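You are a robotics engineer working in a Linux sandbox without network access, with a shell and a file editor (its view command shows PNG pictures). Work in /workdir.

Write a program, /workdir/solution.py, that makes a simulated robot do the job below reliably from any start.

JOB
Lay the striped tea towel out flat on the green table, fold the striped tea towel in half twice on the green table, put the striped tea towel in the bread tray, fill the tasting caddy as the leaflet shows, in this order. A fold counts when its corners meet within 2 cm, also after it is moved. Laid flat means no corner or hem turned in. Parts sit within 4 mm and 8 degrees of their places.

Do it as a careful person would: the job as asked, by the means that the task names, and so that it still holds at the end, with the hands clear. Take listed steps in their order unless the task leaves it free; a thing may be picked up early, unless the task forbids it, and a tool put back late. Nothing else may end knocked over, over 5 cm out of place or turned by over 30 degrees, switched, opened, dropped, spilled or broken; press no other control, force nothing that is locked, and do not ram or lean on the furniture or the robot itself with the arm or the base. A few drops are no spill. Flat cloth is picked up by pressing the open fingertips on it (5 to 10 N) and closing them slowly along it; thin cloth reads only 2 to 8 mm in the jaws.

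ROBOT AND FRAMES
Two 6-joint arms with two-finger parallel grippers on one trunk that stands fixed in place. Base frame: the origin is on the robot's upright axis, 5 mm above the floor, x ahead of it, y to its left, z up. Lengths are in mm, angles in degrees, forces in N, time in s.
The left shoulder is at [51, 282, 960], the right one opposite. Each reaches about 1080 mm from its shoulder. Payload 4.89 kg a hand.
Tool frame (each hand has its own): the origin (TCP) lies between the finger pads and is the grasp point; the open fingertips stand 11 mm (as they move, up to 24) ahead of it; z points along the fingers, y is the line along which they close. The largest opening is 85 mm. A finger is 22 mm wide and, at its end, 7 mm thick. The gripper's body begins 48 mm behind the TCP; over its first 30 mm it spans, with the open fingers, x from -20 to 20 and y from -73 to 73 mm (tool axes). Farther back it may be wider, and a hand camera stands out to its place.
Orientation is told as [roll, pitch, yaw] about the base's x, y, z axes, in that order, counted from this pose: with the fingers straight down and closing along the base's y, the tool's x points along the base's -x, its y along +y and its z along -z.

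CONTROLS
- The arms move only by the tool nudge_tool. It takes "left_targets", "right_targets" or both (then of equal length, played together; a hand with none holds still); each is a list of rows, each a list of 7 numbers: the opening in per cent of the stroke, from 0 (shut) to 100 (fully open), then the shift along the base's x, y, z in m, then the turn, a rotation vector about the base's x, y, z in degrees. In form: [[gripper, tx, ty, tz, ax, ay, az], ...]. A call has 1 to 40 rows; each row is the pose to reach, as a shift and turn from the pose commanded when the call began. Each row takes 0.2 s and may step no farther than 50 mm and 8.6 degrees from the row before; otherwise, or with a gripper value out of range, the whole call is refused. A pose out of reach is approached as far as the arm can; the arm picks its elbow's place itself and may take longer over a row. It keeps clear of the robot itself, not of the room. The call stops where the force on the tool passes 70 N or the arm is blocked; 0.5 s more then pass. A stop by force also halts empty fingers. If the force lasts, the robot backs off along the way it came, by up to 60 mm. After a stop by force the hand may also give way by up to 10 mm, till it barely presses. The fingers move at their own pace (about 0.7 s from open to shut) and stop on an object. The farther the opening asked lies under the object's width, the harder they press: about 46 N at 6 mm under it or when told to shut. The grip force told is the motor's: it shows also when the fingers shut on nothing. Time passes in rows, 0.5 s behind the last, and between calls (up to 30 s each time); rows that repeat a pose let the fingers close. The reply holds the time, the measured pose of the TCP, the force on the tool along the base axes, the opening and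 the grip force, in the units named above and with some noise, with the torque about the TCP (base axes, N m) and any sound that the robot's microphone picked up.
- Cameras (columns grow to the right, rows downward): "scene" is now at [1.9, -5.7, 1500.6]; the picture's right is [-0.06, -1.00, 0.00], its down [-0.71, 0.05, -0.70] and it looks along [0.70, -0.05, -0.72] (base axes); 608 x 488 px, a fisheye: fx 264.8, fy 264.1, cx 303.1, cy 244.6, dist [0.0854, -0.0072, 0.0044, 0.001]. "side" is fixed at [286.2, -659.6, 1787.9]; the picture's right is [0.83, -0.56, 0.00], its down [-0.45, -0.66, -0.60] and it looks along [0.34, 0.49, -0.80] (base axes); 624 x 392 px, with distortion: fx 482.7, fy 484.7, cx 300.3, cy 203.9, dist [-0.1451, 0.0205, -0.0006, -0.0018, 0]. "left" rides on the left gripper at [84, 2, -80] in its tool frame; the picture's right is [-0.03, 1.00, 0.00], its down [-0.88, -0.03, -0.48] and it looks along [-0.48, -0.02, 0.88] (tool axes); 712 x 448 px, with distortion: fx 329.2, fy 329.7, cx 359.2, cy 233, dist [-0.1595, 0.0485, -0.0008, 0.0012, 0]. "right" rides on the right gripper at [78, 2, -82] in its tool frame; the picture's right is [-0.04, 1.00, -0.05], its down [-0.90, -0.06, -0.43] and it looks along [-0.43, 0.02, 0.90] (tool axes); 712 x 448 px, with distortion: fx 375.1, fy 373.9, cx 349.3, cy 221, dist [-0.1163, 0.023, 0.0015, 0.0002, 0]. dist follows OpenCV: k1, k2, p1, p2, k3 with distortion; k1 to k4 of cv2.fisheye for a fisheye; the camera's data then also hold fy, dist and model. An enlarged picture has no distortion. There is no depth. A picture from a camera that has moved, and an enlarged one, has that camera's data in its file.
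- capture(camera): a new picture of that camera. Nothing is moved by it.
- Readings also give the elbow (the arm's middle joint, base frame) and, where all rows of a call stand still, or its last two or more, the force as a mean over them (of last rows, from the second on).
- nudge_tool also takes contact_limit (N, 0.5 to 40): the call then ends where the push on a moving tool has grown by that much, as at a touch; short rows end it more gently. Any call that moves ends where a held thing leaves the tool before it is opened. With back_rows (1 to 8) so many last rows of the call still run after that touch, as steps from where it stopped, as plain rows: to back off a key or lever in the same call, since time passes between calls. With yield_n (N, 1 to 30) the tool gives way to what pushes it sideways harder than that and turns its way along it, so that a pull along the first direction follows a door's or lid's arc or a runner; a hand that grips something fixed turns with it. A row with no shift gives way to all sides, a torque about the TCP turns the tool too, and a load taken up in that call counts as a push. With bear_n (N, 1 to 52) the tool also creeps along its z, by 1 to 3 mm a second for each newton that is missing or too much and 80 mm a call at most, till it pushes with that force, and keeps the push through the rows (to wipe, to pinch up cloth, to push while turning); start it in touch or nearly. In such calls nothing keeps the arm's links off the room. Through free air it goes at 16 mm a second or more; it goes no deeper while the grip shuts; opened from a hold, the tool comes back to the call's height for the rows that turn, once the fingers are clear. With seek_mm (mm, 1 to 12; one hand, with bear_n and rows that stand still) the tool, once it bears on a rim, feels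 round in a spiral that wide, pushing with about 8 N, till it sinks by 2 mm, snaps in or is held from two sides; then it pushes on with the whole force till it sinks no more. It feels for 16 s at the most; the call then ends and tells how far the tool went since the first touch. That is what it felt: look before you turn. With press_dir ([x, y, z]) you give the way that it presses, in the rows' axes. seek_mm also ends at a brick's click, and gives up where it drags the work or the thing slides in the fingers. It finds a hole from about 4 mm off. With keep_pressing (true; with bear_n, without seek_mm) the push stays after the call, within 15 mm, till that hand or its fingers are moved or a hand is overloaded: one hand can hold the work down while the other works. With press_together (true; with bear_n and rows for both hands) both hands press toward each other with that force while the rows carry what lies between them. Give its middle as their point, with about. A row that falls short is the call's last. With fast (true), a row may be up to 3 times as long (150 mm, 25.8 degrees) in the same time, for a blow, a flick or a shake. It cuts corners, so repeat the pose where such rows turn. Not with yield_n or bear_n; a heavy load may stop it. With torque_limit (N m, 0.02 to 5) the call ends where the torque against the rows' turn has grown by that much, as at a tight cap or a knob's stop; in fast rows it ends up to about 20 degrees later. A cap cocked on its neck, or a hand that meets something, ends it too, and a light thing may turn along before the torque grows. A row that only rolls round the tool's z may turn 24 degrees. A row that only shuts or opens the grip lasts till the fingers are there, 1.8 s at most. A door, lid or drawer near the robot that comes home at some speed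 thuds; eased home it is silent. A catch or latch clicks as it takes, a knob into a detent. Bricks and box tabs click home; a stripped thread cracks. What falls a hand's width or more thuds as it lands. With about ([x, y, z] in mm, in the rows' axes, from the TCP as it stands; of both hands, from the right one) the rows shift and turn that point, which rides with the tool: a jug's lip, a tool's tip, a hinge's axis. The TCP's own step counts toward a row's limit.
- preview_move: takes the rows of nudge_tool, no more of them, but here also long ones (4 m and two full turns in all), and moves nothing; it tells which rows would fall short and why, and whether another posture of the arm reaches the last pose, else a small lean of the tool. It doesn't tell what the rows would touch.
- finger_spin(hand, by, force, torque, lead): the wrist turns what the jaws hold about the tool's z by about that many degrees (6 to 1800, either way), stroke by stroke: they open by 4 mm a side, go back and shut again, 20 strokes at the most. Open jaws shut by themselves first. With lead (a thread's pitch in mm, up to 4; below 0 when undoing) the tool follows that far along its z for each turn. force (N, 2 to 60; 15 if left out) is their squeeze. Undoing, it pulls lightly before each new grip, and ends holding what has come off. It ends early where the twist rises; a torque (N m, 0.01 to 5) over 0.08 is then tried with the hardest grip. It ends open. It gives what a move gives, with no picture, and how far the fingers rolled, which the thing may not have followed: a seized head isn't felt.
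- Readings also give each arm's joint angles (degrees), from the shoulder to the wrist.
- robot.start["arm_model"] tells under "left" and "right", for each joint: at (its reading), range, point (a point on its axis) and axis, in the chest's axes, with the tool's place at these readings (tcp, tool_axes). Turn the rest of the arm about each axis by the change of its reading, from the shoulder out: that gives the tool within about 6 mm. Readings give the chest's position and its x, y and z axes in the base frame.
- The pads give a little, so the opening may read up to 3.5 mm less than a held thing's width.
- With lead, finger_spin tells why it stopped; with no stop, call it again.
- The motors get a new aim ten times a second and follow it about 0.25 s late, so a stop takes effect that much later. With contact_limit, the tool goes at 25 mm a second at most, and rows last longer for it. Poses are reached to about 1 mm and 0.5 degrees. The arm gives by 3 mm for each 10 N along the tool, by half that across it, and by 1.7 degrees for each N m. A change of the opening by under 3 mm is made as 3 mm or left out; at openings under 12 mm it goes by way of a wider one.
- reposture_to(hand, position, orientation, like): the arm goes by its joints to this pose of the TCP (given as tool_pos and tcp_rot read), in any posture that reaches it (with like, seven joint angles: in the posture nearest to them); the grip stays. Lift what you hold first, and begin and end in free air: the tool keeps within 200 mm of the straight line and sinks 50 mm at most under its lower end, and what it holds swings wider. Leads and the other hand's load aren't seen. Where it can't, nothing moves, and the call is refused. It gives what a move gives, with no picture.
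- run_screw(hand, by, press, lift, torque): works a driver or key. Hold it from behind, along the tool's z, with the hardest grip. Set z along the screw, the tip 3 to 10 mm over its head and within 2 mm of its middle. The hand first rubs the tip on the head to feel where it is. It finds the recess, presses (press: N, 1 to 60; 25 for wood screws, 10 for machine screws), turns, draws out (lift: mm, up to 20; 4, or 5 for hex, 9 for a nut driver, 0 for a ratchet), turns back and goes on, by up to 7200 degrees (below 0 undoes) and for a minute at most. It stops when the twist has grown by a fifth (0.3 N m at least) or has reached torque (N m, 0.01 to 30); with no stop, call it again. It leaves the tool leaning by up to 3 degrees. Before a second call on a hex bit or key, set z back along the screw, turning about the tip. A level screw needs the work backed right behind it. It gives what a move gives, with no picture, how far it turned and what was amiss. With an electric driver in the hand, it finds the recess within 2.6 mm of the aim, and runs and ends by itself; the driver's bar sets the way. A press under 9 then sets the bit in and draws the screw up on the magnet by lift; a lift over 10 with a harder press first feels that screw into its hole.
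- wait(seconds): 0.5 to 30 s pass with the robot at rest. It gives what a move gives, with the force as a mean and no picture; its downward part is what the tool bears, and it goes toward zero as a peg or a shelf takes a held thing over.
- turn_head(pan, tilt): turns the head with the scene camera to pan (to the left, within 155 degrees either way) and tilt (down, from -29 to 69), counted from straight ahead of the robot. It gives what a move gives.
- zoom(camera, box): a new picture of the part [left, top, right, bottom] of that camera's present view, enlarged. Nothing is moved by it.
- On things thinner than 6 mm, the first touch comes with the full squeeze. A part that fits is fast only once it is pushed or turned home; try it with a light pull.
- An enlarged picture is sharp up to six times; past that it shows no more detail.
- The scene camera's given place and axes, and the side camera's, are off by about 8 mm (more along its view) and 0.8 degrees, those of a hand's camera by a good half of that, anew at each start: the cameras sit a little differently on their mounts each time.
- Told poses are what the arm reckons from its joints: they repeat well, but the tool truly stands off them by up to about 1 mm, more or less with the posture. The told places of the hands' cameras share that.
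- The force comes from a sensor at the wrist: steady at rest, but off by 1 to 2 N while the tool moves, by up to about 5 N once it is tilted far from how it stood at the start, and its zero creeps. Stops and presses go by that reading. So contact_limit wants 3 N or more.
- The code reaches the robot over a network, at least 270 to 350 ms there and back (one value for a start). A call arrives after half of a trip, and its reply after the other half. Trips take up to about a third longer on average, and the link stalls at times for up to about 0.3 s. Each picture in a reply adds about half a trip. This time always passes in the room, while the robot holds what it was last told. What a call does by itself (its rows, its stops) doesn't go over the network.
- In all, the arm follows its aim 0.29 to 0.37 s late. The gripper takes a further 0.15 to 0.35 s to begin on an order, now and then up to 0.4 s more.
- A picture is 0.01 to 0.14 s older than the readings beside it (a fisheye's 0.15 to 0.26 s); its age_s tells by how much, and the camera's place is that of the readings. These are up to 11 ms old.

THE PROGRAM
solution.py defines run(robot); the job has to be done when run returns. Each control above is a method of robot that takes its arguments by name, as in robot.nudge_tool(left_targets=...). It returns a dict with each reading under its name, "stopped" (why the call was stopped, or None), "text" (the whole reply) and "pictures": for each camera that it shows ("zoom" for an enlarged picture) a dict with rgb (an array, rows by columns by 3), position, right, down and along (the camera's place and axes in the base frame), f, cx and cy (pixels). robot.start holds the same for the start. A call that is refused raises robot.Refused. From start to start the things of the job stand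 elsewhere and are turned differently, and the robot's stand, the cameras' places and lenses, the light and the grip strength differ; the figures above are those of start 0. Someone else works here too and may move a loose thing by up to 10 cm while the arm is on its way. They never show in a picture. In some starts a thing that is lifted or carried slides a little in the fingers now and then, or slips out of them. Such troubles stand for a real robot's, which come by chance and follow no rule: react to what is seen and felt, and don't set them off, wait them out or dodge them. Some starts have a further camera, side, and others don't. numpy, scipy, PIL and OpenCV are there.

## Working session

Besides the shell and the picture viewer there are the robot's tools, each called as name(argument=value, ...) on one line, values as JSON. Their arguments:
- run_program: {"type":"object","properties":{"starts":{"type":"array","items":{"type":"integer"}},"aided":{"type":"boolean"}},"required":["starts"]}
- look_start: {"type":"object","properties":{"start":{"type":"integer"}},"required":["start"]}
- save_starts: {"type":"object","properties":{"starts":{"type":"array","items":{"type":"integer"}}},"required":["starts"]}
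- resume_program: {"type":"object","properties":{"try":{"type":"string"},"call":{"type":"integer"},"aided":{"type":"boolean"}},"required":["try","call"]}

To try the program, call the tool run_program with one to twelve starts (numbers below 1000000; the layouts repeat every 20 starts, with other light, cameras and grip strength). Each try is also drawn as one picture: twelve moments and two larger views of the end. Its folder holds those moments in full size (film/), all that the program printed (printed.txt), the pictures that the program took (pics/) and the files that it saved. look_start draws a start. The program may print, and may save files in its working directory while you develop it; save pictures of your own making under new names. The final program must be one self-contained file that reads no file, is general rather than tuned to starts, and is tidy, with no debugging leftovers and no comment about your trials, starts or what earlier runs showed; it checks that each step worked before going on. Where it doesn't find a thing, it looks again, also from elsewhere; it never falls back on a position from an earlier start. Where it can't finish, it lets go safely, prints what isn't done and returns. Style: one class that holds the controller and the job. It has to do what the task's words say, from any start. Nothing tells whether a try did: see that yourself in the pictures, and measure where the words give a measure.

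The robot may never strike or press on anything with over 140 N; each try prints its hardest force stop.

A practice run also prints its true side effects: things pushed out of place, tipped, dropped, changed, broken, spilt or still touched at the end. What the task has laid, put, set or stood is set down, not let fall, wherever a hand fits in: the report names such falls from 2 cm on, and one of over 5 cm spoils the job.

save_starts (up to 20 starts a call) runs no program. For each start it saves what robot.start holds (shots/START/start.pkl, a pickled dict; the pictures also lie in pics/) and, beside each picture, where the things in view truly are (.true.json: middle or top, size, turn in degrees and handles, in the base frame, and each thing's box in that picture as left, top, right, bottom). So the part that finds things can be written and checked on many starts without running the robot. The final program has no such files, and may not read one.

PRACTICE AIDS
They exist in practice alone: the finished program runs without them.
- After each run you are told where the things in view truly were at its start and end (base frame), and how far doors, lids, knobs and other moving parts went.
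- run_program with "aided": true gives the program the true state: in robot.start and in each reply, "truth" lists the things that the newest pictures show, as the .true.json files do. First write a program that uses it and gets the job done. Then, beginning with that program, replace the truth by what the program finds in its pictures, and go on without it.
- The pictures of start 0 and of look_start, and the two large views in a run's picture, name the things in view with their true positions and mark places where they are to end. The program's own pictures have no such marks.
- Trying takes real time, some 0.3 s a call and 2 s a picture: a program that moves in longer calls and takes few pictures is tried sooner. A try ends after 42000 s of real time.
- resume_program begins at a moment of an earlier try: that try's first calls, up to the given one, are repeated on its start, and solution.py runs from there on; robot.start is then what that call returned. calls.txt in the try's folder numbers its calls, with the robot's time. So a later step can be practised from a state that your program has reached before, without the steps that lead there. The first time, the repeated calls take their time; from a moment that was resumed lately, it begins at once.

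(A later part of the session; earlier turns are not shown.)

```bash
cd /workdir; ls; wc -l src/*.py core.py dj.py dev.py exp.py fake.py story.py; cat solution.py; cat dev.py
```

```text
__pycache__
cal5.pkl
core.py
dev.py
dj.py
e.py
exp.py
fake.py
lib0.py
m.py
mont.py
pics
runs
s.sh
shots
solution.py
src
src_039
src_042
src_old
start0
story.py
t1.py
t10.py
t11.py
t12.py
t13.py
t14.py
t15.py
t16.py
t17.py
t18.py
t19.py
t2.py
t20.py
t21.py
t22.py
t3.py
t4.py
t5.py
t6.py
t7.py
t8.py
t9.py
v
var
   156 src/a_head.py
    57 src/b_calib.py
   201 src/c_things.py
   115 src/d_towel.py
   195 src/m_motion.py
   237 src/n_survey.py
   123 src/p_parts.py
   197 src/q_cloth.py
   359 src/r_towel.py
   187 src/s_fold.py
  1827 core.py
    58 dj.py
   105 dev.py
   135 exp.py
    25 fake.py
    16 story.py
  3993 total
import sys; sys.path.insert(0,"/workdir")
from exp import *
def run(robot):
    r,j=resume(robot,'048_start43','see10',268)
    t=j.read_towel([j.look(h) for h in HANDS])
    j.put_in_tray(t); r.log('TC end',tc(j),short(j.tray),r.thing('towel'),r.thing('tray'))
    snap(j,'end',['left'])
"""development helpers: recorder, loader"""
import pickle,glob,json,time,os,sys,cv2,numpy as np
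def load_core():
    ns={}
    for f in sorted(glob.glob('/workdir/src/*.py')): pass
    src=''.join(open(f).read() for f in sorted(glob.glob('/workdir/src/*.py')))
    open('/workdir/core.py','w').write(src)
class Rec:
    def __init__(s,robot):
        s._r=robot; s.start=dict(robot.start); s.Refused=robot.Refused; s.n=0; s.t0=time.time()
        if 'arm_model' not in s.start: s.start['arm_model']=pickle.load(open('/workdir/shots/0/start.pkl','rb'))['arm_model']
        s.truth=s.start.get('truth'); s.f=open('log.txt','a'); s.npic=0
        if 'left_tool_pos' not in s.start: s.start.update(robot.wait(seconds=0.5)); s.n+=1
        if not all(h in s.start.get('pictures',{}) for h in ('left','right')):
            s.start['pictures']={h:robot.capture(camera=h)['pictures'][h] for h in ('left','right')}; s.n+=2
    def log(s,*a):
        with np.printoptions(precision=1,suppress=True,linewidth=200): print(*a,file=s.f,flush=True)
    def thing(s,name): return [t for t in s.truth if name in t['name']]
    def __getattr__(s,name):
        def call(**kw):
            t=time.time(); r=getattr(s._r,name)(**kw); s.n+=1
            if r.get('truth'): s.truth=r['truth']
            m=f"#{s.n} {name} t={r.get('clock')} real={time.time()-s.t0:.0f}"
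            if name=='nudge_tool':
                for h in ('left','right'):
                    if h+'_targets' in kw: m+=f" {h[0].upper()}[{len(kw[h+'_targets'])}] {r[h+'_tool_pos']} {[round(x) for x in r[h+'_tcp_rot']]} F{r[h+'_wrist_force']} g{r[h+'_finger_gap']}"
                m+=' '+str({k:v for k,v in kw.items() if 'targets' not in k} or '')
                if r['stopped']: m+=' STOP '+r['stopped'][:90]
                extra=[l for l in r['text'].split('\n') if not l.startswith(('left_','right_','clock','chest','head','left joints','right joints')) and l.strip() and l not in (r['stopped'] or '')]
                if extra and not r['stopped']: m+=' TXT '+' | '.join(extra)[:200]
            elif name in('capture','zoom'):
                m+=f" {kw['camera']} pic{s.npic}"; s.npic+=1
                if r.get('truth') and s.thing('towel'): T=s.thing('towel')[0]; m+=f" TRUE {np.array(T['own_corners']).astype(int).tolist()} open {T['lies_open']} top {T['top_z']}"
            s.log(m)
            with open('replies.pkl','ab') as f: pickle.dump((name,kw,{**r,'pictures':{c:{**p,'rgb':cv2.imencode('.png',p['rgb'],[cv2.IMWRITE_PNG_COMPRESSION,1])[1]} for c,p in r.get('pictures',{}).items()}}),f)
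            return r
        return call
def pics(run):
    out=[]
    for f in sorted(glob.glob(run+'/pics/*.png'),key=lambda f:int(os.path.basename(f).split('_')[0])):
        if os.path.basename(f).startswith('000'): continue
        out.append(f)
    return out
def pic(f):
    p=json.load(open(f[:-4]+'.json')); p['rgb']=cv2.imread(f)[...,::-1].copy(); return p
def replies(run):
    out=[]
    with open(run+'/replies.pkl','rb') as f:
        while True:
            try: out.append(pickle.load(f))
            except EOFError: return out
def sheet(name,ims,cols,rgb=True):
    H=max(i.shape[0] for i in ims); W=max(i.shape[1] for i in ims)
    ims=[np.dstack([i]*3) if i.ndim==2 else i for i in ims]
    ims=[np.pad(i,((0,H-i.shape[0]+2),(0,W-i.shape[1]+2),(0,0))) for i in ims]
    ims+=[ims[0]*0]*(-len(ims)%cols)
    im=np.vstack([np.hstack(ims[i:i+cols]) for i in range(0,len(ims),cols)]).astype(np.uint8)
    cv2.imwrite(name,im[...,::-1] if rgb else im)
def label(im,t,p=(4,16)):
    im=np.ascontiguousarray(im); cv2.putText(im,str(t),p,0,.55,(255,0,255),2); return im
def offline(cls=None):
    import core,types
    st=pickle.load(open('/workdir/shots/0/start.pkl','rb'))
    return (cls or core.TeaTable)(types.SimpleNamespace(start=st,log=lambda *a:None))
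def sub(f,a,b,n=1):
    p=glob.glob(f'/workdir/src/{f}*.py')[0]; s=open(p).read(); assert s.count(a)>=1 and (n==0 or s.count(a)==n),(f,a,s.count(a)); open(p,'w').write(s.replace(a,b)); load_core()
def redef(f,code):
    """replace (or append) the functions given in code in src file f"""
    import re
    p=glob.glob(f'/workdir/src/{f}*.py')[0]; s=open(p).read()
    ind=re.search(r'^( *)def ',code,re.M).group(1)
    for part in re.split(rf'^(?={ind}def )',code,flags=re.M):
        if not part.strip(): continue
        name=re.match(r' *def (\w+)',part).group(1); part=part.rstrip('\n')+'\n'
        m=re.search(rf'^{ind}def {name}\(.*\n(?:\n*{ind}    .*\n)*',s,re.M)
        s=s[:m.start()]+part+s[m.end():] if m else s+('\n' if ind else '\n\n')+part
    open(p,'w').write(s); load_core()
def undef(f,*names):
    import re
    p=glob.glob(f'/workdir/src/{f}*.py')[0]; s=open(p).read()
    for name in names:
        m=re.search(rf'(?<=\n)\n+^( {{0,4}})def {name}\(.*\n(?:\n*\1    .*\n)*',s,re.M); s=s[:m.start()]+s[m.end():]
    open(p,'w').write(s); load_core()

def decode(r): return {**r,'pictures':{c:{**p,'rgb':cv2.imdecode(p['rgb'],1)} for c,p in r['pictures'].items()}}
def save(j,name):
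    pickle.dump({**{k:v for k,v in j.__dict__.items() if k!='robot' and not callable(v)},'ncall':j.robot.n},open(f'state_{name}.pkl','wb')); j.robot.log('STATE',name,'call',j.robot.n)
def restore(j,run,name,live=True):
    d=pickle.load(open(f'/workdir/runs/{run}/state_{name}.pkl','rb'))
    if live: j.robot.n+=d['ncall']
    j.__dict__.update(d); return j
def startno(): return int(os.getcwd().split('start')[-1].split('_')[0])
def trace(cls,*names):
    for n in names:
        def w(self,*a,_f=getattr(cls,n),_n=n,**k):
            t=time.process_time(); r=_f(self,*a,**k); self.robot.log('>>',_n,short(a),'=',short(r),f'cpu {time.process_time()-t:.1f}'); return r
        setattr(cls,n,w)
def short(x):
    if isinstance(x,dict): return {k:short(v) for k,v in x.items() if k not in('rgb',)} if 'rgb' not in x else 'view'
    if isinstance(x,(list,tuple)): return [short(v) for v in x]
    if isinstance(x,np.ndarray): return np.round(x.astype(float),1).tolist() if x.size<9 else 'arr'
    if isinstance(x,(float,np.floating)): return round(float(x),2)
    if isinstance(x,(np.bool_,np.integer)): return x.item()
    return x
if __name__=='__main__': load_core()
```

```bash
cd /workdir; cat dj.py; cat story.py; cat e.py | head -30
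```

```text
"""dev subclass with logging"""
from core import *
from dev import *
def towel_img(j,t,C=None):
    P=grid(t['low'],t['low']+659.5); S=[sample(v,at(P,j.floor+NAP)) for v in t['views']]
    w=np.array([s[1]+1e-3 for s in S])[...,None]; im=((np.array([s[0] for s in S])*w).sum(0)/w.sum(0)).astype(np.uint8)
    im=np.ascontiguousarray(im)
    for p in (outline(t['mask']).astype(int)[::3] if t['mask'].any() else []): im[p[1],p[0]]=(255,255,0)
    for c in t['tips']:
        if c['likeness']>.25:
            q=(c['point']-t['low']).astype(int); cv2.line(im,tuple(q),tuple((q+30*heading(c['short'])).astype(int)),(255,0,255),1)
            cv2.putText(im,f"{c['likeness']*100:.0f}",tuple((q+-22*heading(c['inward'])+[-14,5]).astype(int)),0,.45,(0,0,0),1)
    if C is not None:
        for k,p in enumerate(C):
            q=(p[:2]-t['low']).astype(int); cv2.circle(im,tuple(q),3,(0,0,255),-1); cv2.putText(im,str(k),tuple(q+4),0,.45,(0,0,255),1)
    return im[110:550,50:560]
class J(TeaTable):
    nsee=0; ndbg=0; film=('taut','over','hang','up','taken','took')
    def C(s): return np.array(s.robot.thing('towel')[0]['own_corners']) if s.robot.truth and s.robot.thing('towel') else None
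    def read_towel(s,*a,**k):
        t=super().read_towel(*a,**k); s.nsee+=1
        kind='top' if len(a[0])>1 else 'one' if a[0][0]['origin'][2]>s.floor+330 else 'close'
        cv2.imwrite(f'see{s.nsee:02d}_{kind}.png',towel_img(s,t,s.C())[...,::-1])
        pickle.dump(({'views':t['views']},s.C()),open(f'see{s.nsee:02d}.pkl','wb')); save(s,f'see{s.nsee:02d}')
        s.robot.log('TC',kind,tc(s) if s.C() is not None else None,s.C() is not None and [s.robot.thing('towel')[0][k] for k in('lies_open','top_z')])
        return t
    limit=3600
    def see_towel(s,*a):
        if time.time()-s.robot.t0>s.limit and s.done==0: raise Trouble('dev time limit')
        return super().see_towel(*a)
    def debug(s,name,*a):
        s.robot.log('DBG',name,short(a))
        if name not in s.film: return
        s.nsee+=1
        if not hasattr(s,'sv'): s.sv=make_view(s.robot.capture(camera='scene')['pictures']['scene']); s.sv['rgb']=s.sv['rgb'][:1,:1]
        m=np.mean([s.pose(h)[0] for h in s.holders() or HANDS],0)
        p=project(s.sv,at(m,(m[2]+s.floor)/2)); b=(np.r_[p-75,p+75]).astype(int).tolist()
        cv2.imwrite(f'see{s.nsee:02d}_{name}.png',s.robot.zoom(camera='scene',box=b)['pictures']['zoom']['rgb'][...,::-1])
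        if s.C() is not None: s.robot.log('TC',name,tc(s))
trace(TeaTable,'spot_part','carry_part','survey','pinch','take_tip','fetch_corner','trail','unfurl','lay_out','take_overhang','shift_tray','see_things','is_spread','put_in_tray','fill_caddy','slide','rub')

def resume(robot,run,name,call,cls=None):
    r=Rec(robot); j=(cls or J)(r); keep={k:getattr(j,k) for k in('state','aim','opening')}
    restore(j,run,name,False); j.__dict__.update(keep); r.n+=call; j.nsee=0
    j.opening={h:0.0 if j.gap(h)<10 else j.gap(h) for h in HANDS}
    return r,j

def variant():
    for k in range(20):
        try: os.mkdir(f'/workdir/var/{k}'); print('variant',k); return k
        except FileExistsError: pass
def tc(j):
    C=j.C(); return np.c_[j.on_table(C),C[:,2]-j.floor].round().astype(int).tolist()

def whole(robot):
    r=Rec(robot); j=J(r)
    try: j.work()
    finally: r.log('END done',j.done); save(j,'end')
#!/usr/bin/env python3
import sys,glob,re
for d in sorted(glob.glob('runs/'+sys.argv[1]+'*')):
    out=[]
    for l in open(d+'/log.txt'):
        if l.startswith('STATE see'): out.append('['+l.split()[1][3:]+']')
        elif l.startswith('DBG') and l.split()[1] not in sys.argv[2:]:
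            if l.split()[1]!='spread?' or float(re.findall(r'-?\d+\.?\d*',l)[0])>330 and float(re.findall(r'-?\d+\.?\d*',l)[2])>230: out.append(l.split()[1]+':'+'/'.join(x if abs(float(x))<10 else str(round(float(x))) for x in re.findall(r'-?\d+\.?\d*',l)[:3 if 'taut' in l else 8]))
        elif l.startswith('>>') and l.split()[1] not in('plan_carry','spot_part','survey','is_spread'):
            r=l.rsplit('= ',1)[1].split()[0]
            if (r!='True' or l.split()[1] in('trail','shift_tray','put_in_tray')) and (l.split()[1],r)!=('shift_tray','False'): out.append(l.split()[1]+{'None':'','True':'','False':'=F'}.get(r,'='+r.split('.')[0]))
        elif 'TXT' in l: out.append(l.split()[0]+' '+l.split('TXT')[1][:70])
        elif 'STOP' in l and 'contact_limit' not in l: out.append(l.split()[0]+' '+l.split('STOP')[1].strip()[:60])
        if l.startswith('#'): last=l.split()[3]
    s=' '.join(out); s=re.sub(r'(\[\d+\] )+(\[\d+\])',r'\2',s)
    print(d[5:],last,s,'\n')
from dev import *
sub('c_','angle <= -30 and glow > 0.27 else','angle <= -30 and glow > (0.1 if strength > 1.25 else 0.27) else')
redef('c_','''
def centre_part(view, part, floor, scale):
    """The exact place of a part, from the rim of its top; None if that does not show near its place."""
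    radius, sign = (POT_BORE, -1) if part["kind"] == "pot" else (PART_RADIUS, 0)
    height = floor + part["foot"] + PART_HEIGHT[part["kind"]] * scale
    for start in part["place"] + np.vstack([(0, 0), 3.5 * ring(4)]):
        place, clarity = fit_circles(view, lambda p: (p[None], radius * scale, height, sign), start, [1.0, 1.0])
        if clarity > 1.4 and dist(place, part["place"]) < 8:
            return place
    return None
''')
redef('n_','''
    def sightings(self, views, low, high):
        """The parts that some views show standing on the green table or in the caddy, the clearest first."""
        groups, feet = [], SOCKET_FLOOR * self.scale * self.under_caddy()
        for view in views:
            for kind, place, clarity in find_parts(view, self.floor, low, high, self.scale):
                if self.top[self.cell_of(place)] and not self.leaflet[self.cell_of(place)]:
                    sight = view["origin"] - at(place, self.floor + PART_HEIGHT[kind] * self.scale)
                    place = place + feet[self.cell_of(place)] * sight[:2] / sight[2]
                    group = next((g for g in groups if g[0][0] == kind and dist(g[0][1], place) < 8), None)
                    if group is None:
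                        groups.append([(kind, place, clarity)])
                    else:
                        group.append((kind, place, clarity))
        parts = []
        for group in sorted(groups, key=lambda g: -sum(clarity ** 6 for _, _, clarity in g)):
            place = np.median([place for _, place, _ in group], axis=0)
```

```bash
cd /workdir; cat src/a_head.py src/b_calib.py src/c_things.py
```

```text
"""Lay a tea towel flat, fold it twice, put it in the bread tray and fill the tasting caddy.

Lengths are in mm and angles in degrees, in the base frame, unless a name says otherwise.
"""
import functools
import itertools

import cv2
import numpy as np
from scipy import ndimage, optimize
from scipy.spatial.transform import Rotation

STEPS = ("lay the towel flat", "fold it twice", "put it in the bread tray", "fill the tasting caddy")
HANDS = ("left", "right")
SIDE = {"left": 1.0, "right": -1.0}
OTHER = {"left": "right", "right": "left"}
UP = np.array([0.0, 0.0, 1.0])
FINGERS_DOWN = np.diag([-1.0, 1.0, -1.0])
CELL = 2.5
LEVELS = np.array([3.0, 26.0, 36.0, 56.0, 90.0, 130.0, 175.0, 240.0, 330.0])


class Trouble(Exception):
    """A step of the job could not be done."""


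# ---------------------------------------------------------------- geometry

def unit(v):
    v = np.asarray(v, float)
    return v / max(np.linalg.norm(v), 1e-9)


def dist(a, b):
    return float(np.linalg.norm(np.asarray(a, float) - b))


def heading(angle):
    return np.array([np.cos(np.radians(angle)), np.sin(np.radians(angle))])


def bearing(v):
    return float(np.degrees(np.arctan2(v[1], v[0])))


def across(v):
    return np.array([-v[1], v[0]])


def wrap(angle, period=360.0):
    return (angle + period / 2) % period - period / 2


def at(xy, z):
    """Points of the plane, put at a height."""
    xy = np.asarray(xy, float)[..., :2]
    return np.concatenate([xy, np.broadcast_to(z, xy.shape[:-1])[..., None]], axis=-1)


def turn(rotvec):
    return Rotation.from_rotvec(rotvec, degrees=True).as_matrix()


def turn_between(a, b):
    return Rotation.from_matrix(b @ a.T).as_rotvec(degrees=True)


def attitude(yaw=0.0, lean=0.0, toward=0.0):
    """Tool axes: fingers down and turned by yaw, then leant so that they point toward a bearing."""
    return turn(-lean * at(across(heading(toward)), 0.0)) @ turn(yaw * UP) @ FINGERS_DOWN


def raised(hold, height):
    """A hold (see TeaTable.hold) that is so much higher."""
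    return hold + height * np.eye(6)[2]


def tip_reach(opening):
    """How far the fingertips stand ahead of the TCP."""
    return float(np.interp(opening, [0, 35, 55, 70, 85], [24.0, 23.5, 20.5, 16.5, 11.0]))


@functools.lru_cache(64)
def finger_balls(opening):
    """Both fingers as balls (x, y, z, radius) in the tool frame."""
    half, tip = opening / 2, tip_reach(opening)
    shape = [(6, half + 4, tip - 5, 5.5), (5, half + 6, tip - 18, 7), (4, half + 9, tip - 32, 10),
             (0, half + 18, tip - 50, 18), (0, 38 + 0.18 * opening, -60, 22)]
    return np.unique([(a * x, b * y, z, r) for x, y, z, r in shape for a in (1, -1) for b in (1, -1)], axis=0)


# ---------------------------------------------------------------- cameras

def project(view, points):
    """Pixels of base-frame points; points that the lens cannot see land far outside the picture."""
    q = (np.asarray(points, float) - view["origin"]) @ view["axes"].T
    depth = np.maximum(q[..., 2], 1e-6)
    x, y = q[..., 0] / depth, q[..., 1] / depth
    r2 = np.minimum(x * x + y * y, 1e4)
    k = view["dist"]
    if view["fisheye"]:
        r = np.sqrt(r2) + 1e-12
        t = np.arctan(r)
        gain = t * np.polyval([k[3], k[2], k[1], k[0], 1.0], t * t) / r
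        u, v = x * gain, y * gain
    else:
        gain = np.polyval([k[4], k[1], k[0], 1.0], r2)
        u = x * gain + 2 * k[2] * x * y + k[3] * (r2 + 2 * x * x)
        v = y * gain + k[2] * (r2 + 2 * y * y) + 2 * k[3] * x * y
    pixels = np.stack([u, v], axis=-1) * view["focal"] + view["centre"]
    return np.where((r2 > (30.0 if view["fisheye"] else 3.0))[..., None], -1e4, pixels)


def rays(view, pixels):
    """Unit directions, in the base frame, of pixels."""
    pixels = np.asarray(pixels, float).reshape(-1, 1, 2)
    lens = np.diag([*view["focal"], 1.0])
    lens[:2, 2] = view["centre"]
    if view["fisheye"]:
        flat = cv2.fisheye.undistortPoints(pixels, lens, view["dist"])
    else:
        flat = cv2.undistortPointsIter(pixels, lens, view["dist"], None, None, (cv2.TERM_CRITERIA_COUNT, 30, 0))
    directions = at(flat[:, 0], 1.0) @ view["axes"]
    return directions / np.linalg.norm(directions, axis=1, keepdims=True)


def make_view(picture, error=np.zeros(6)):
    """A picture with its camera model; error is the mount's shift and turn in the camera's axes."""
    axes = np.array([picture["right"], picture["down"], picture["along"]], float)
    return {"rgb": np.asarray(picture["rgb"], np.uint8),
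            "origin": np.asarray(picture["position"], float) + error[:3] @ axes,
            "axes": turn(error[3:]) @ axes,
            "focal": np.array([picture["f"], picture.get("fy", picture["f"])], float),
            "centre": np.array([picture["cx"], picture["cy"]], float),
            "dist": np.asarray(picture.get("dist", np.zeros(5)), float),
            "fisheye": picture.get("model") == "fisheye"}


def sample(view, points, image=None):
    """What the picture shows at a 2-D array of base-frame points, and which of them it covers."""
    image = view["rgb"] if image is None else image
    pixels = project(view, points).astype(np.float32)
    seen = np.all((pixels >= 0) & (pixels <= np.array(image.shape[1::-1]) - 1), axis=-1)
    if "hidden" in view:
        seen &= cv2.remap(view["hidden"], pixels, None, cv2.INTER_NEAREST) == 0
    return cv2.remap(image, pixels, None, cv2.INTER_LINEAR), seen


def grid(low, high, step=1.0):
    """Plane points of a map whose columns run along x and whose rows run along y."""
    return np.stack(np.meshgrid(np.arange(low[0], high[0], step), np.arange(low[1], high[1], step)), axis=-1)


def ball_gap(a, b):
    """The least distance between two sets of balls (x, y, z, radius)."""
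    return float((np.linalg.norm(a[:, None, :3] - b[:, :3], axis=-1) - a[:, None, 3] - b[:, 3]).min())


def meet(origin_a, rays_a, origin_b, rays_b):
    """Where pairs of rays pass closest, and by how much they miss each other."""
    normal = np.cross(rays_a, rays_b)
    size = np.maximum(np.linalg.norm(normal, axis=-1, keepdims=True), 1e-6)
    between = origin_b - origin_a
    miss = np.sum(between * normal / size, axis=-1, keepdims=True)
    along = np.sum(np.cross(between, rays_b) * normal, axis=-1, keepdims=True) / size ** 2
    return origin_a + along * rays_a + miss * normal / size / 2, miss[..., 0]


def on_plane(view, pixels, height):
    directions = rays(view, pixels)
    return (view["origin"] + directions * (height - view["origin"][2]) / directions[:, 2:])[:, :2]


def landmarks(view, height):
    """Pixels and descriptors of marks in a picture, taken from above so that all views of them agree."""
    middle = on_plane(view, view["centre"], height)[0]
    low, step = middle - 380, 0.7
    image, seen = sample(view, at(grid(low, middle + 380, step), height))
    grey = cv2.cvtColor(image, cv2.COLOR_RGB2GRAY)
    sift = cv2.SIFT_create(2500, contrastThreshold=0.008)
    keys = {key.pt: key for key in sift.detect(grey, cv2.erode(seen.astype(np.uint8), np.ones((15, 15))))}
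    keys, descriptors = sift.compute(grey, [cv2.KeyPoint(*k.pt, k.size, 0, k.response, k.octave) for k in keys.values()])
    return project(view, at(low + step * np.array([key.pt for key in keys]), height)), descriptors


def calibrate(shots, height):
    """Mount errors that make the rays to common marks meet, and those marks; shots are (camera, picture)."""
    cameras = sorted({camera for camera, _ in shots})
    views = [make_view(picture) for _, picture in shots]
    marks = [landmarks(view, height) for view in views]
    pairs = []
    for a, b in itertools.combinations(range(len(shots)), 2):
        found = [(m.queryIdx, m.trainIdx) for m, n in cv2.BFMatcher().knnMatch(marks[a][1], marks[b][1], k=2)
                 if m.distance < 0.75 * n.distance]
        if len(found) >= 5:
            ray_a, ray_b = (rays(views[i], marks[i][0][np.array(found)[:, k]]) for k, i in enumerate((a, b)))
            points, miss = meet(views[a]["origin"], ray_a, views[b]["origin"], ray_b)
            good = (abs(miss) < 25) & (abs(points[:, 2] - height) < 150)
            pairs.append((a, ray_a[good] @ views[a]["axes"].T, b, ray_b[good] @ views[b]["axes"].T))

    def crossings(errors):
        moved = [make_view(picture, errors.reshape(-1, 6)[cameras.index(camera)]) for camera, picture in shots]
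        met = [meet(moved[a]["origin"], ray_a @ moved[a]["axes"], moved[b]["origin"], ray_b @ moved[b]["axes"])
               for a, ray_a, b, ray_b in pairs]
        return np.concatenate([m[0] for m in met]), np.concatenate([m[1] for m in met])

    spread = np.tile([5.0, 5.0, 7.0, 0.6, 0.6, 0.6], len(cameras))
    errors = np.zeros(len(spread))
    for scale in (5.0, 1.0, 0.4):
        errors = optimize.least_squares(lambda e: np.r_[crossings(e)[1], 0.4 * e / spread], errors,
                                        loss="cauchy", f_scale=scale, x_scale=spread).x
    points, miss = crossings(errors)
    return dict(zip(cameras, errors.reshape(-1, 6))), points[abs(miss) < 0.7]


# ---------------------------------------------------------------- things on the table

JARS = ("red", "orange", "purple")
PART_RADIUS, POT_BORE = 17.4, 14.3
PART_HEIGHT = {"pot": 47.9, "red": 42.4, "orange": 42.4, "purple": 42.4}
TRAY_HEIGHT, TRAY_FLOOR = 30.0, 5.0
SOCKET_PITCH, SOCKET_RADIUS, SOCKET_HEIGHT, SOCKET_FLOOR = 55.6, 24.5, 21.9, 11.0
CADDY_CLARITY = 0.6
LABELS = np.array([(column * SOCKET_PITCH, -58.5) for column in (-1, 0, 1)])
SOCKETS = SOCKET_PITCH * np.array([(column, row) for row in (0.5, -0.5) for column in (-1, 0, 1)])


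def disc(radius):
    return cv2.getStructuringElement(cv2.MORPH_ELLIPSE, (2 * int(radius) + 1,) * 2)


def grow(mask, radius):
    return cv2.dilate(mask.astype(np.uint8), disc(radius)) > 0


def shrink(mask, radius):
    return cv2.erode(mask.astype(np.uint8), disc(radius)) > 0


def blobs(mask, least=1):
    """The connected parts of a mask, largest first."""
    labels, _ = ndimage.label(mask)
    sizes = np.bincount(labels.ravel())[1:]
    return [labels == k + 1 for k in np.argsort(-sizes) if sizes[k] >= least]


def outline(mask):
    contours, _ = cv2.findContours(mask.astype(np.uint8), cv2.RETR_EXTERNAL, cv2.CHAIN_APPROX_NONE)
    return max(contours, key=len)[:, 0].astype(np.float32)


def ring(count):
    return heading(np.arange(count) * 360.0 / count).T


def placed(points, middle, angle):
    """Points of a thing's own frame in the base frame."""
    return np.asarray(points, float) @ np.array([heading(angle), heading(angle + 90)]) + middle


def shades(rgb):
    """Log lightness (of green), redness and blueness."""
    log = np.log(np.asarray(rgb, np.float32) + 8)
    return np.stack([log[..., 1], log[..., 0] - log[..., 1], log[..., 2] - log[..., 1]], axis=-1)


def table_shade(rgb):
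    """The shade of the table among some pixels: the least red one that is common."""
    shade = shades(rgb).reshape(-1, 3)
    shade = shade[abs(shade[:, 1] - np.percentile(shade[:, 1], 15)) <= 0.07]
    return np.median(shade, axis=0)


def is_table(tint):
    """Which pixels show the table top, lit or in shadow; a tint is a shade less the table's."""
    return (tint[..., 1] < 0.1) & (tint[..., 2] < 0.15) & (tint[..., 0] > -1.5)


def colour_name(tint):
    """The kind of part whose top has this tint; the caddy's wood is darker in red than the lids."""
    angle, strength = hue(tint)
    glow = tint[0] + tint[1]
    if strength < 0.2:
        return "pot" if tint[1] > 0.08 else None
    if 36 < angle < 110:
        return "purple"
    if -30 < angle < 36 and (strength > 1.1 or strength > 0.5 and glow > 0.05):
        return "red"
    return "orange" if -100 < angle <= -30 and glow > (0.1 if strength > 1.25 else 0.27) else None


def find_parts(view, floor, low, high, scale=1.0):
    """Jars and pots by their round tops, as (kind, place, clarity)."""
    height = floor + 45 * scale
    image, seen = sample(view, at(grid(low, high), height))
    log = cv2.GaussianBlur(np.log(image.astype(np.float32) + 20), (0, 0), 0.7)
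    slope_y, slope_x = np.gradient(log, axis=(0, 1))
    radii = PART_RADIUS * scale * np.array([0.84, 0.92, 1.0, 1.08])
    votes = np.zeros((len(radii), *seen.shape), np.float32)
    for x, y in ring(24)[:12].astype(np.float32):
        radial, sideways = (abs(slope_x * a + slope_y * b).max(axis=-1) for a, b in ((x, y), (-y, x)))
        edge = cv2.dilate(np.clip((radial - 2 * sideways) / 0.03, 0, 1), disc(1))
        for vote, radius in zip(votes, radii):
            for sign in (1, -1):
                vote += np.roll(edge, (round(sign * radius * y), round(sign * radius * x)), (0, 1)) / 24
    votes = cv2.GaussianBlur(votes.max(axis=0), (0, 0), 0.8) * shrink(seen, 20)
    tint = shades(image) - view["table"]
    parts = []
    for row, column in np.argwhere((votes > 0.7) & (votes == cv2.dilate(votes, np.ones((25, 25))))):
        spots = np.array([column, row]) + np.arange(1, 20 * scale)[:, None, None] * ring(24)
        patch = cv2.remap(tint, spots.astype(np.float32), None, cv2.INTER_LINEAR)
        middle = np.median(patch[:14], axis=(0, 1))
        kind = colour_name(middle)
        even = np.mean(abs(patch[:14, :, 1:] - middle[1:]).max(axis=-1) < (0.15 if kind == "pot" else 0.45))
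        hollow = np.mean(patch[13:, :, 0].max(axis=0) > patch[10:14, :, 0].min(axis=0) + 0.12)
        if kind and even > 0.85 and (kind != "pot" or hollow > 0.7 and patch[13:, :, 0].max(axis=0).min() > -0.3):
            place = on_plane(view, project(view, at(low + np.array([column, row]), height)),
                             floor + PART_HEIGHT[kind] * scale)[0]
            parts.append((kind, place, float(votes[row, column])))
    return parts


def fit_circles(view, circles, start, steps):
    """Fit parameters so that circles follow edges; circles(p) gives middles, radius, height and the edge's sign."""
    image = cv2.GaussianBlur(np.log(view["rgb"].astype(np.float32) + 20), (0, 0), 1.0)
    spokes = ring(48)

    def weakness(p, width):
        middles, radius, height, sign = circles(p)
        (inner, seen), (outer, also) = (sample(view, at(middles[:, None] + (radius + d) * spokes, height), image)
                                        for d in (-width, width))
        step = sign * (inner - outer).mean(axis=-1) if sign else abs(inner - outer).max(axis=-1)
        return -np.mean(np.arcsinh(step / 0.15) * seen * also)

    best = np.array(start, float)
    for width in (2.5, 1.2, 0.6):
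        simplex = np.vstack([best, best + np.diag(steps) * width])
        best = optimize.minimize(weakness, best, (width,), "Nelder-Mead",
                                 options={"initial_simplex": simplex, "xatol": 0.02, "fatol": 1e-3}).x
    return best, -weakness(best, 1.2)


def hue(tint):
    """Hue angle (red near 0, blue above, yellow below) and strength of colour."""
    red, blue = tint[..., 1] - 0.22, tint[..., 2] - 0.05
    return np.degrees(np.arctan2(blue, red)), np.hypot(red, blue)


def is_wood(tint):
    """Warm colours of any kind: wood is told from stripes and lids by its breadth."""
    angle, strength = hue(tint)
    return (strength > 0.17) & (tint[..., 1] > 0.25) & (angle < 75) & (angle > -100)


def is_red(tint):
    angle, strength = hue(tint)
    return (strength > 0.4) & (abs(angle) < 33)


def find_caddies(view, floor, low, high):
    """Middle, direction of the rows and scale of whatever looks like the caddy's sockets, the clearest first."""
    image, seen = sample(view, at(grid(low, high, 2), floor + 12))
    tint = shades(image) - view["table"]
    wood = ndimage.binary_fill_holes(shrink(grow(is_wood(tint) & seen, 1), 1))
    fits = []
    for piece in blobs(grow(shrink(wood, 15), 15), 2500):
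        middle, sides, angle = cv2.minAreaRect(outline(piece) * 2)
        angle, scale = angle + 90 * (sides[1] > sides[0]), max(sides) / 174
        covered = max(128 * scale - min(sides), 6) * heading(angle + 90)
        if max(sides) < 225:
            fits.append(max((fit_caddy(view, floor, [*(low + middle + share * covered), angle, scale])
                             for share in (0, 0.5, -0.5)), key=lambda fit: fit[1]))
    return [fit for fit, clarity in sorted(fits, key=lambda f: -f[1]) if clarity > CADDY_CLARITY]


def centre_part(view, part, floor, scale):
    """The exact place of a part, from the rim of its top; None if that does not show near its place."""
    radius, sign = (POT_BORE, -1) if part["kind"] == "pot" else (PART_RADIUS, 0)
    height = floor + part["foot"] + PART_HEIGHT[part["kind"]] * scale
    for start in part["place"] + np.vstack([(0, 0), 3.5 * ring(4)]):
        place, clarity = fit_circles(view, lambda p: (p[None], radius * scale, height, sign), start, [1.0, 1.0])
        if clarity > 1.4 and dist(place, part["place"]) < 8:
            return place
    return None


def find_tray(view, floor, low, high):
    """Middle, direction of the long side, length and width of the tray, or None."""
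    image, seen = sample(view, at(grid(low, high, 2), floor + TRAY_HEIGHT))
    for piece in blobs(grow(shrink(is_wood(shades(image) - view["table"]) & seen, 12), 12), 8000):
        middle, sides, angle = cv2.minAreaRect(outline(piece) * 2)
        whole = seen[grow(piece, 2) & ~piece].mean() > 0.85 and 4 * piece.sum() > 0.7 * np.prod(sides)
        if whole and 150 < min(sides) < 260 and 215 < max(sides) < 330:
            return low + middle, wrap(angle + 90 * (sides[1] > sides[0]), 180), max(sides), min(sides)
    return None


def fit_caddy(view, floor, start):
    """Fit the rims of the caddy's sockets to a view, beginning with a guess; tell the fit and its clarity."""
    return fit_circles(view, lambda p: (placed(SOCKETS * p[3], p[:2], p[2]), SOCKET_RADIUS * p[3],
                                        floor + SOCKET_HEIGHT * p[3], 1), start, [1.5, 1.5, 1, 0.01])


def read_labels(view, floor, caddy):
    """The caddy, turned so that its second row is the labelled one, and the kind of part for each socket."""
    def label_shades(fit):
        spots = LABELS[:, None] + grid((-12, -1.5), (13, 2), 1.5).reshape(-1, 2)
        image, _ = sample(view, at(placed(spots * fit[3], fit[:2], fit[2]), floor + SOCKET_FLOOR * fit[3]))
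        return np.median(shades(image), axis=1)

    caddy = max((caddy, caddy + [0, 0, 180, 0]), key=lambda fit: label_shades(fit).std(axis=0).prod())
    light, red, blue = label_shades(caddy).T
    order = max(itertools.permutations(JARS), key=lambda o: light[o.index("orange")] + (blue - red)[o.index("purple")])
    return caddy, ["pot"] * 3 + list(order)
```

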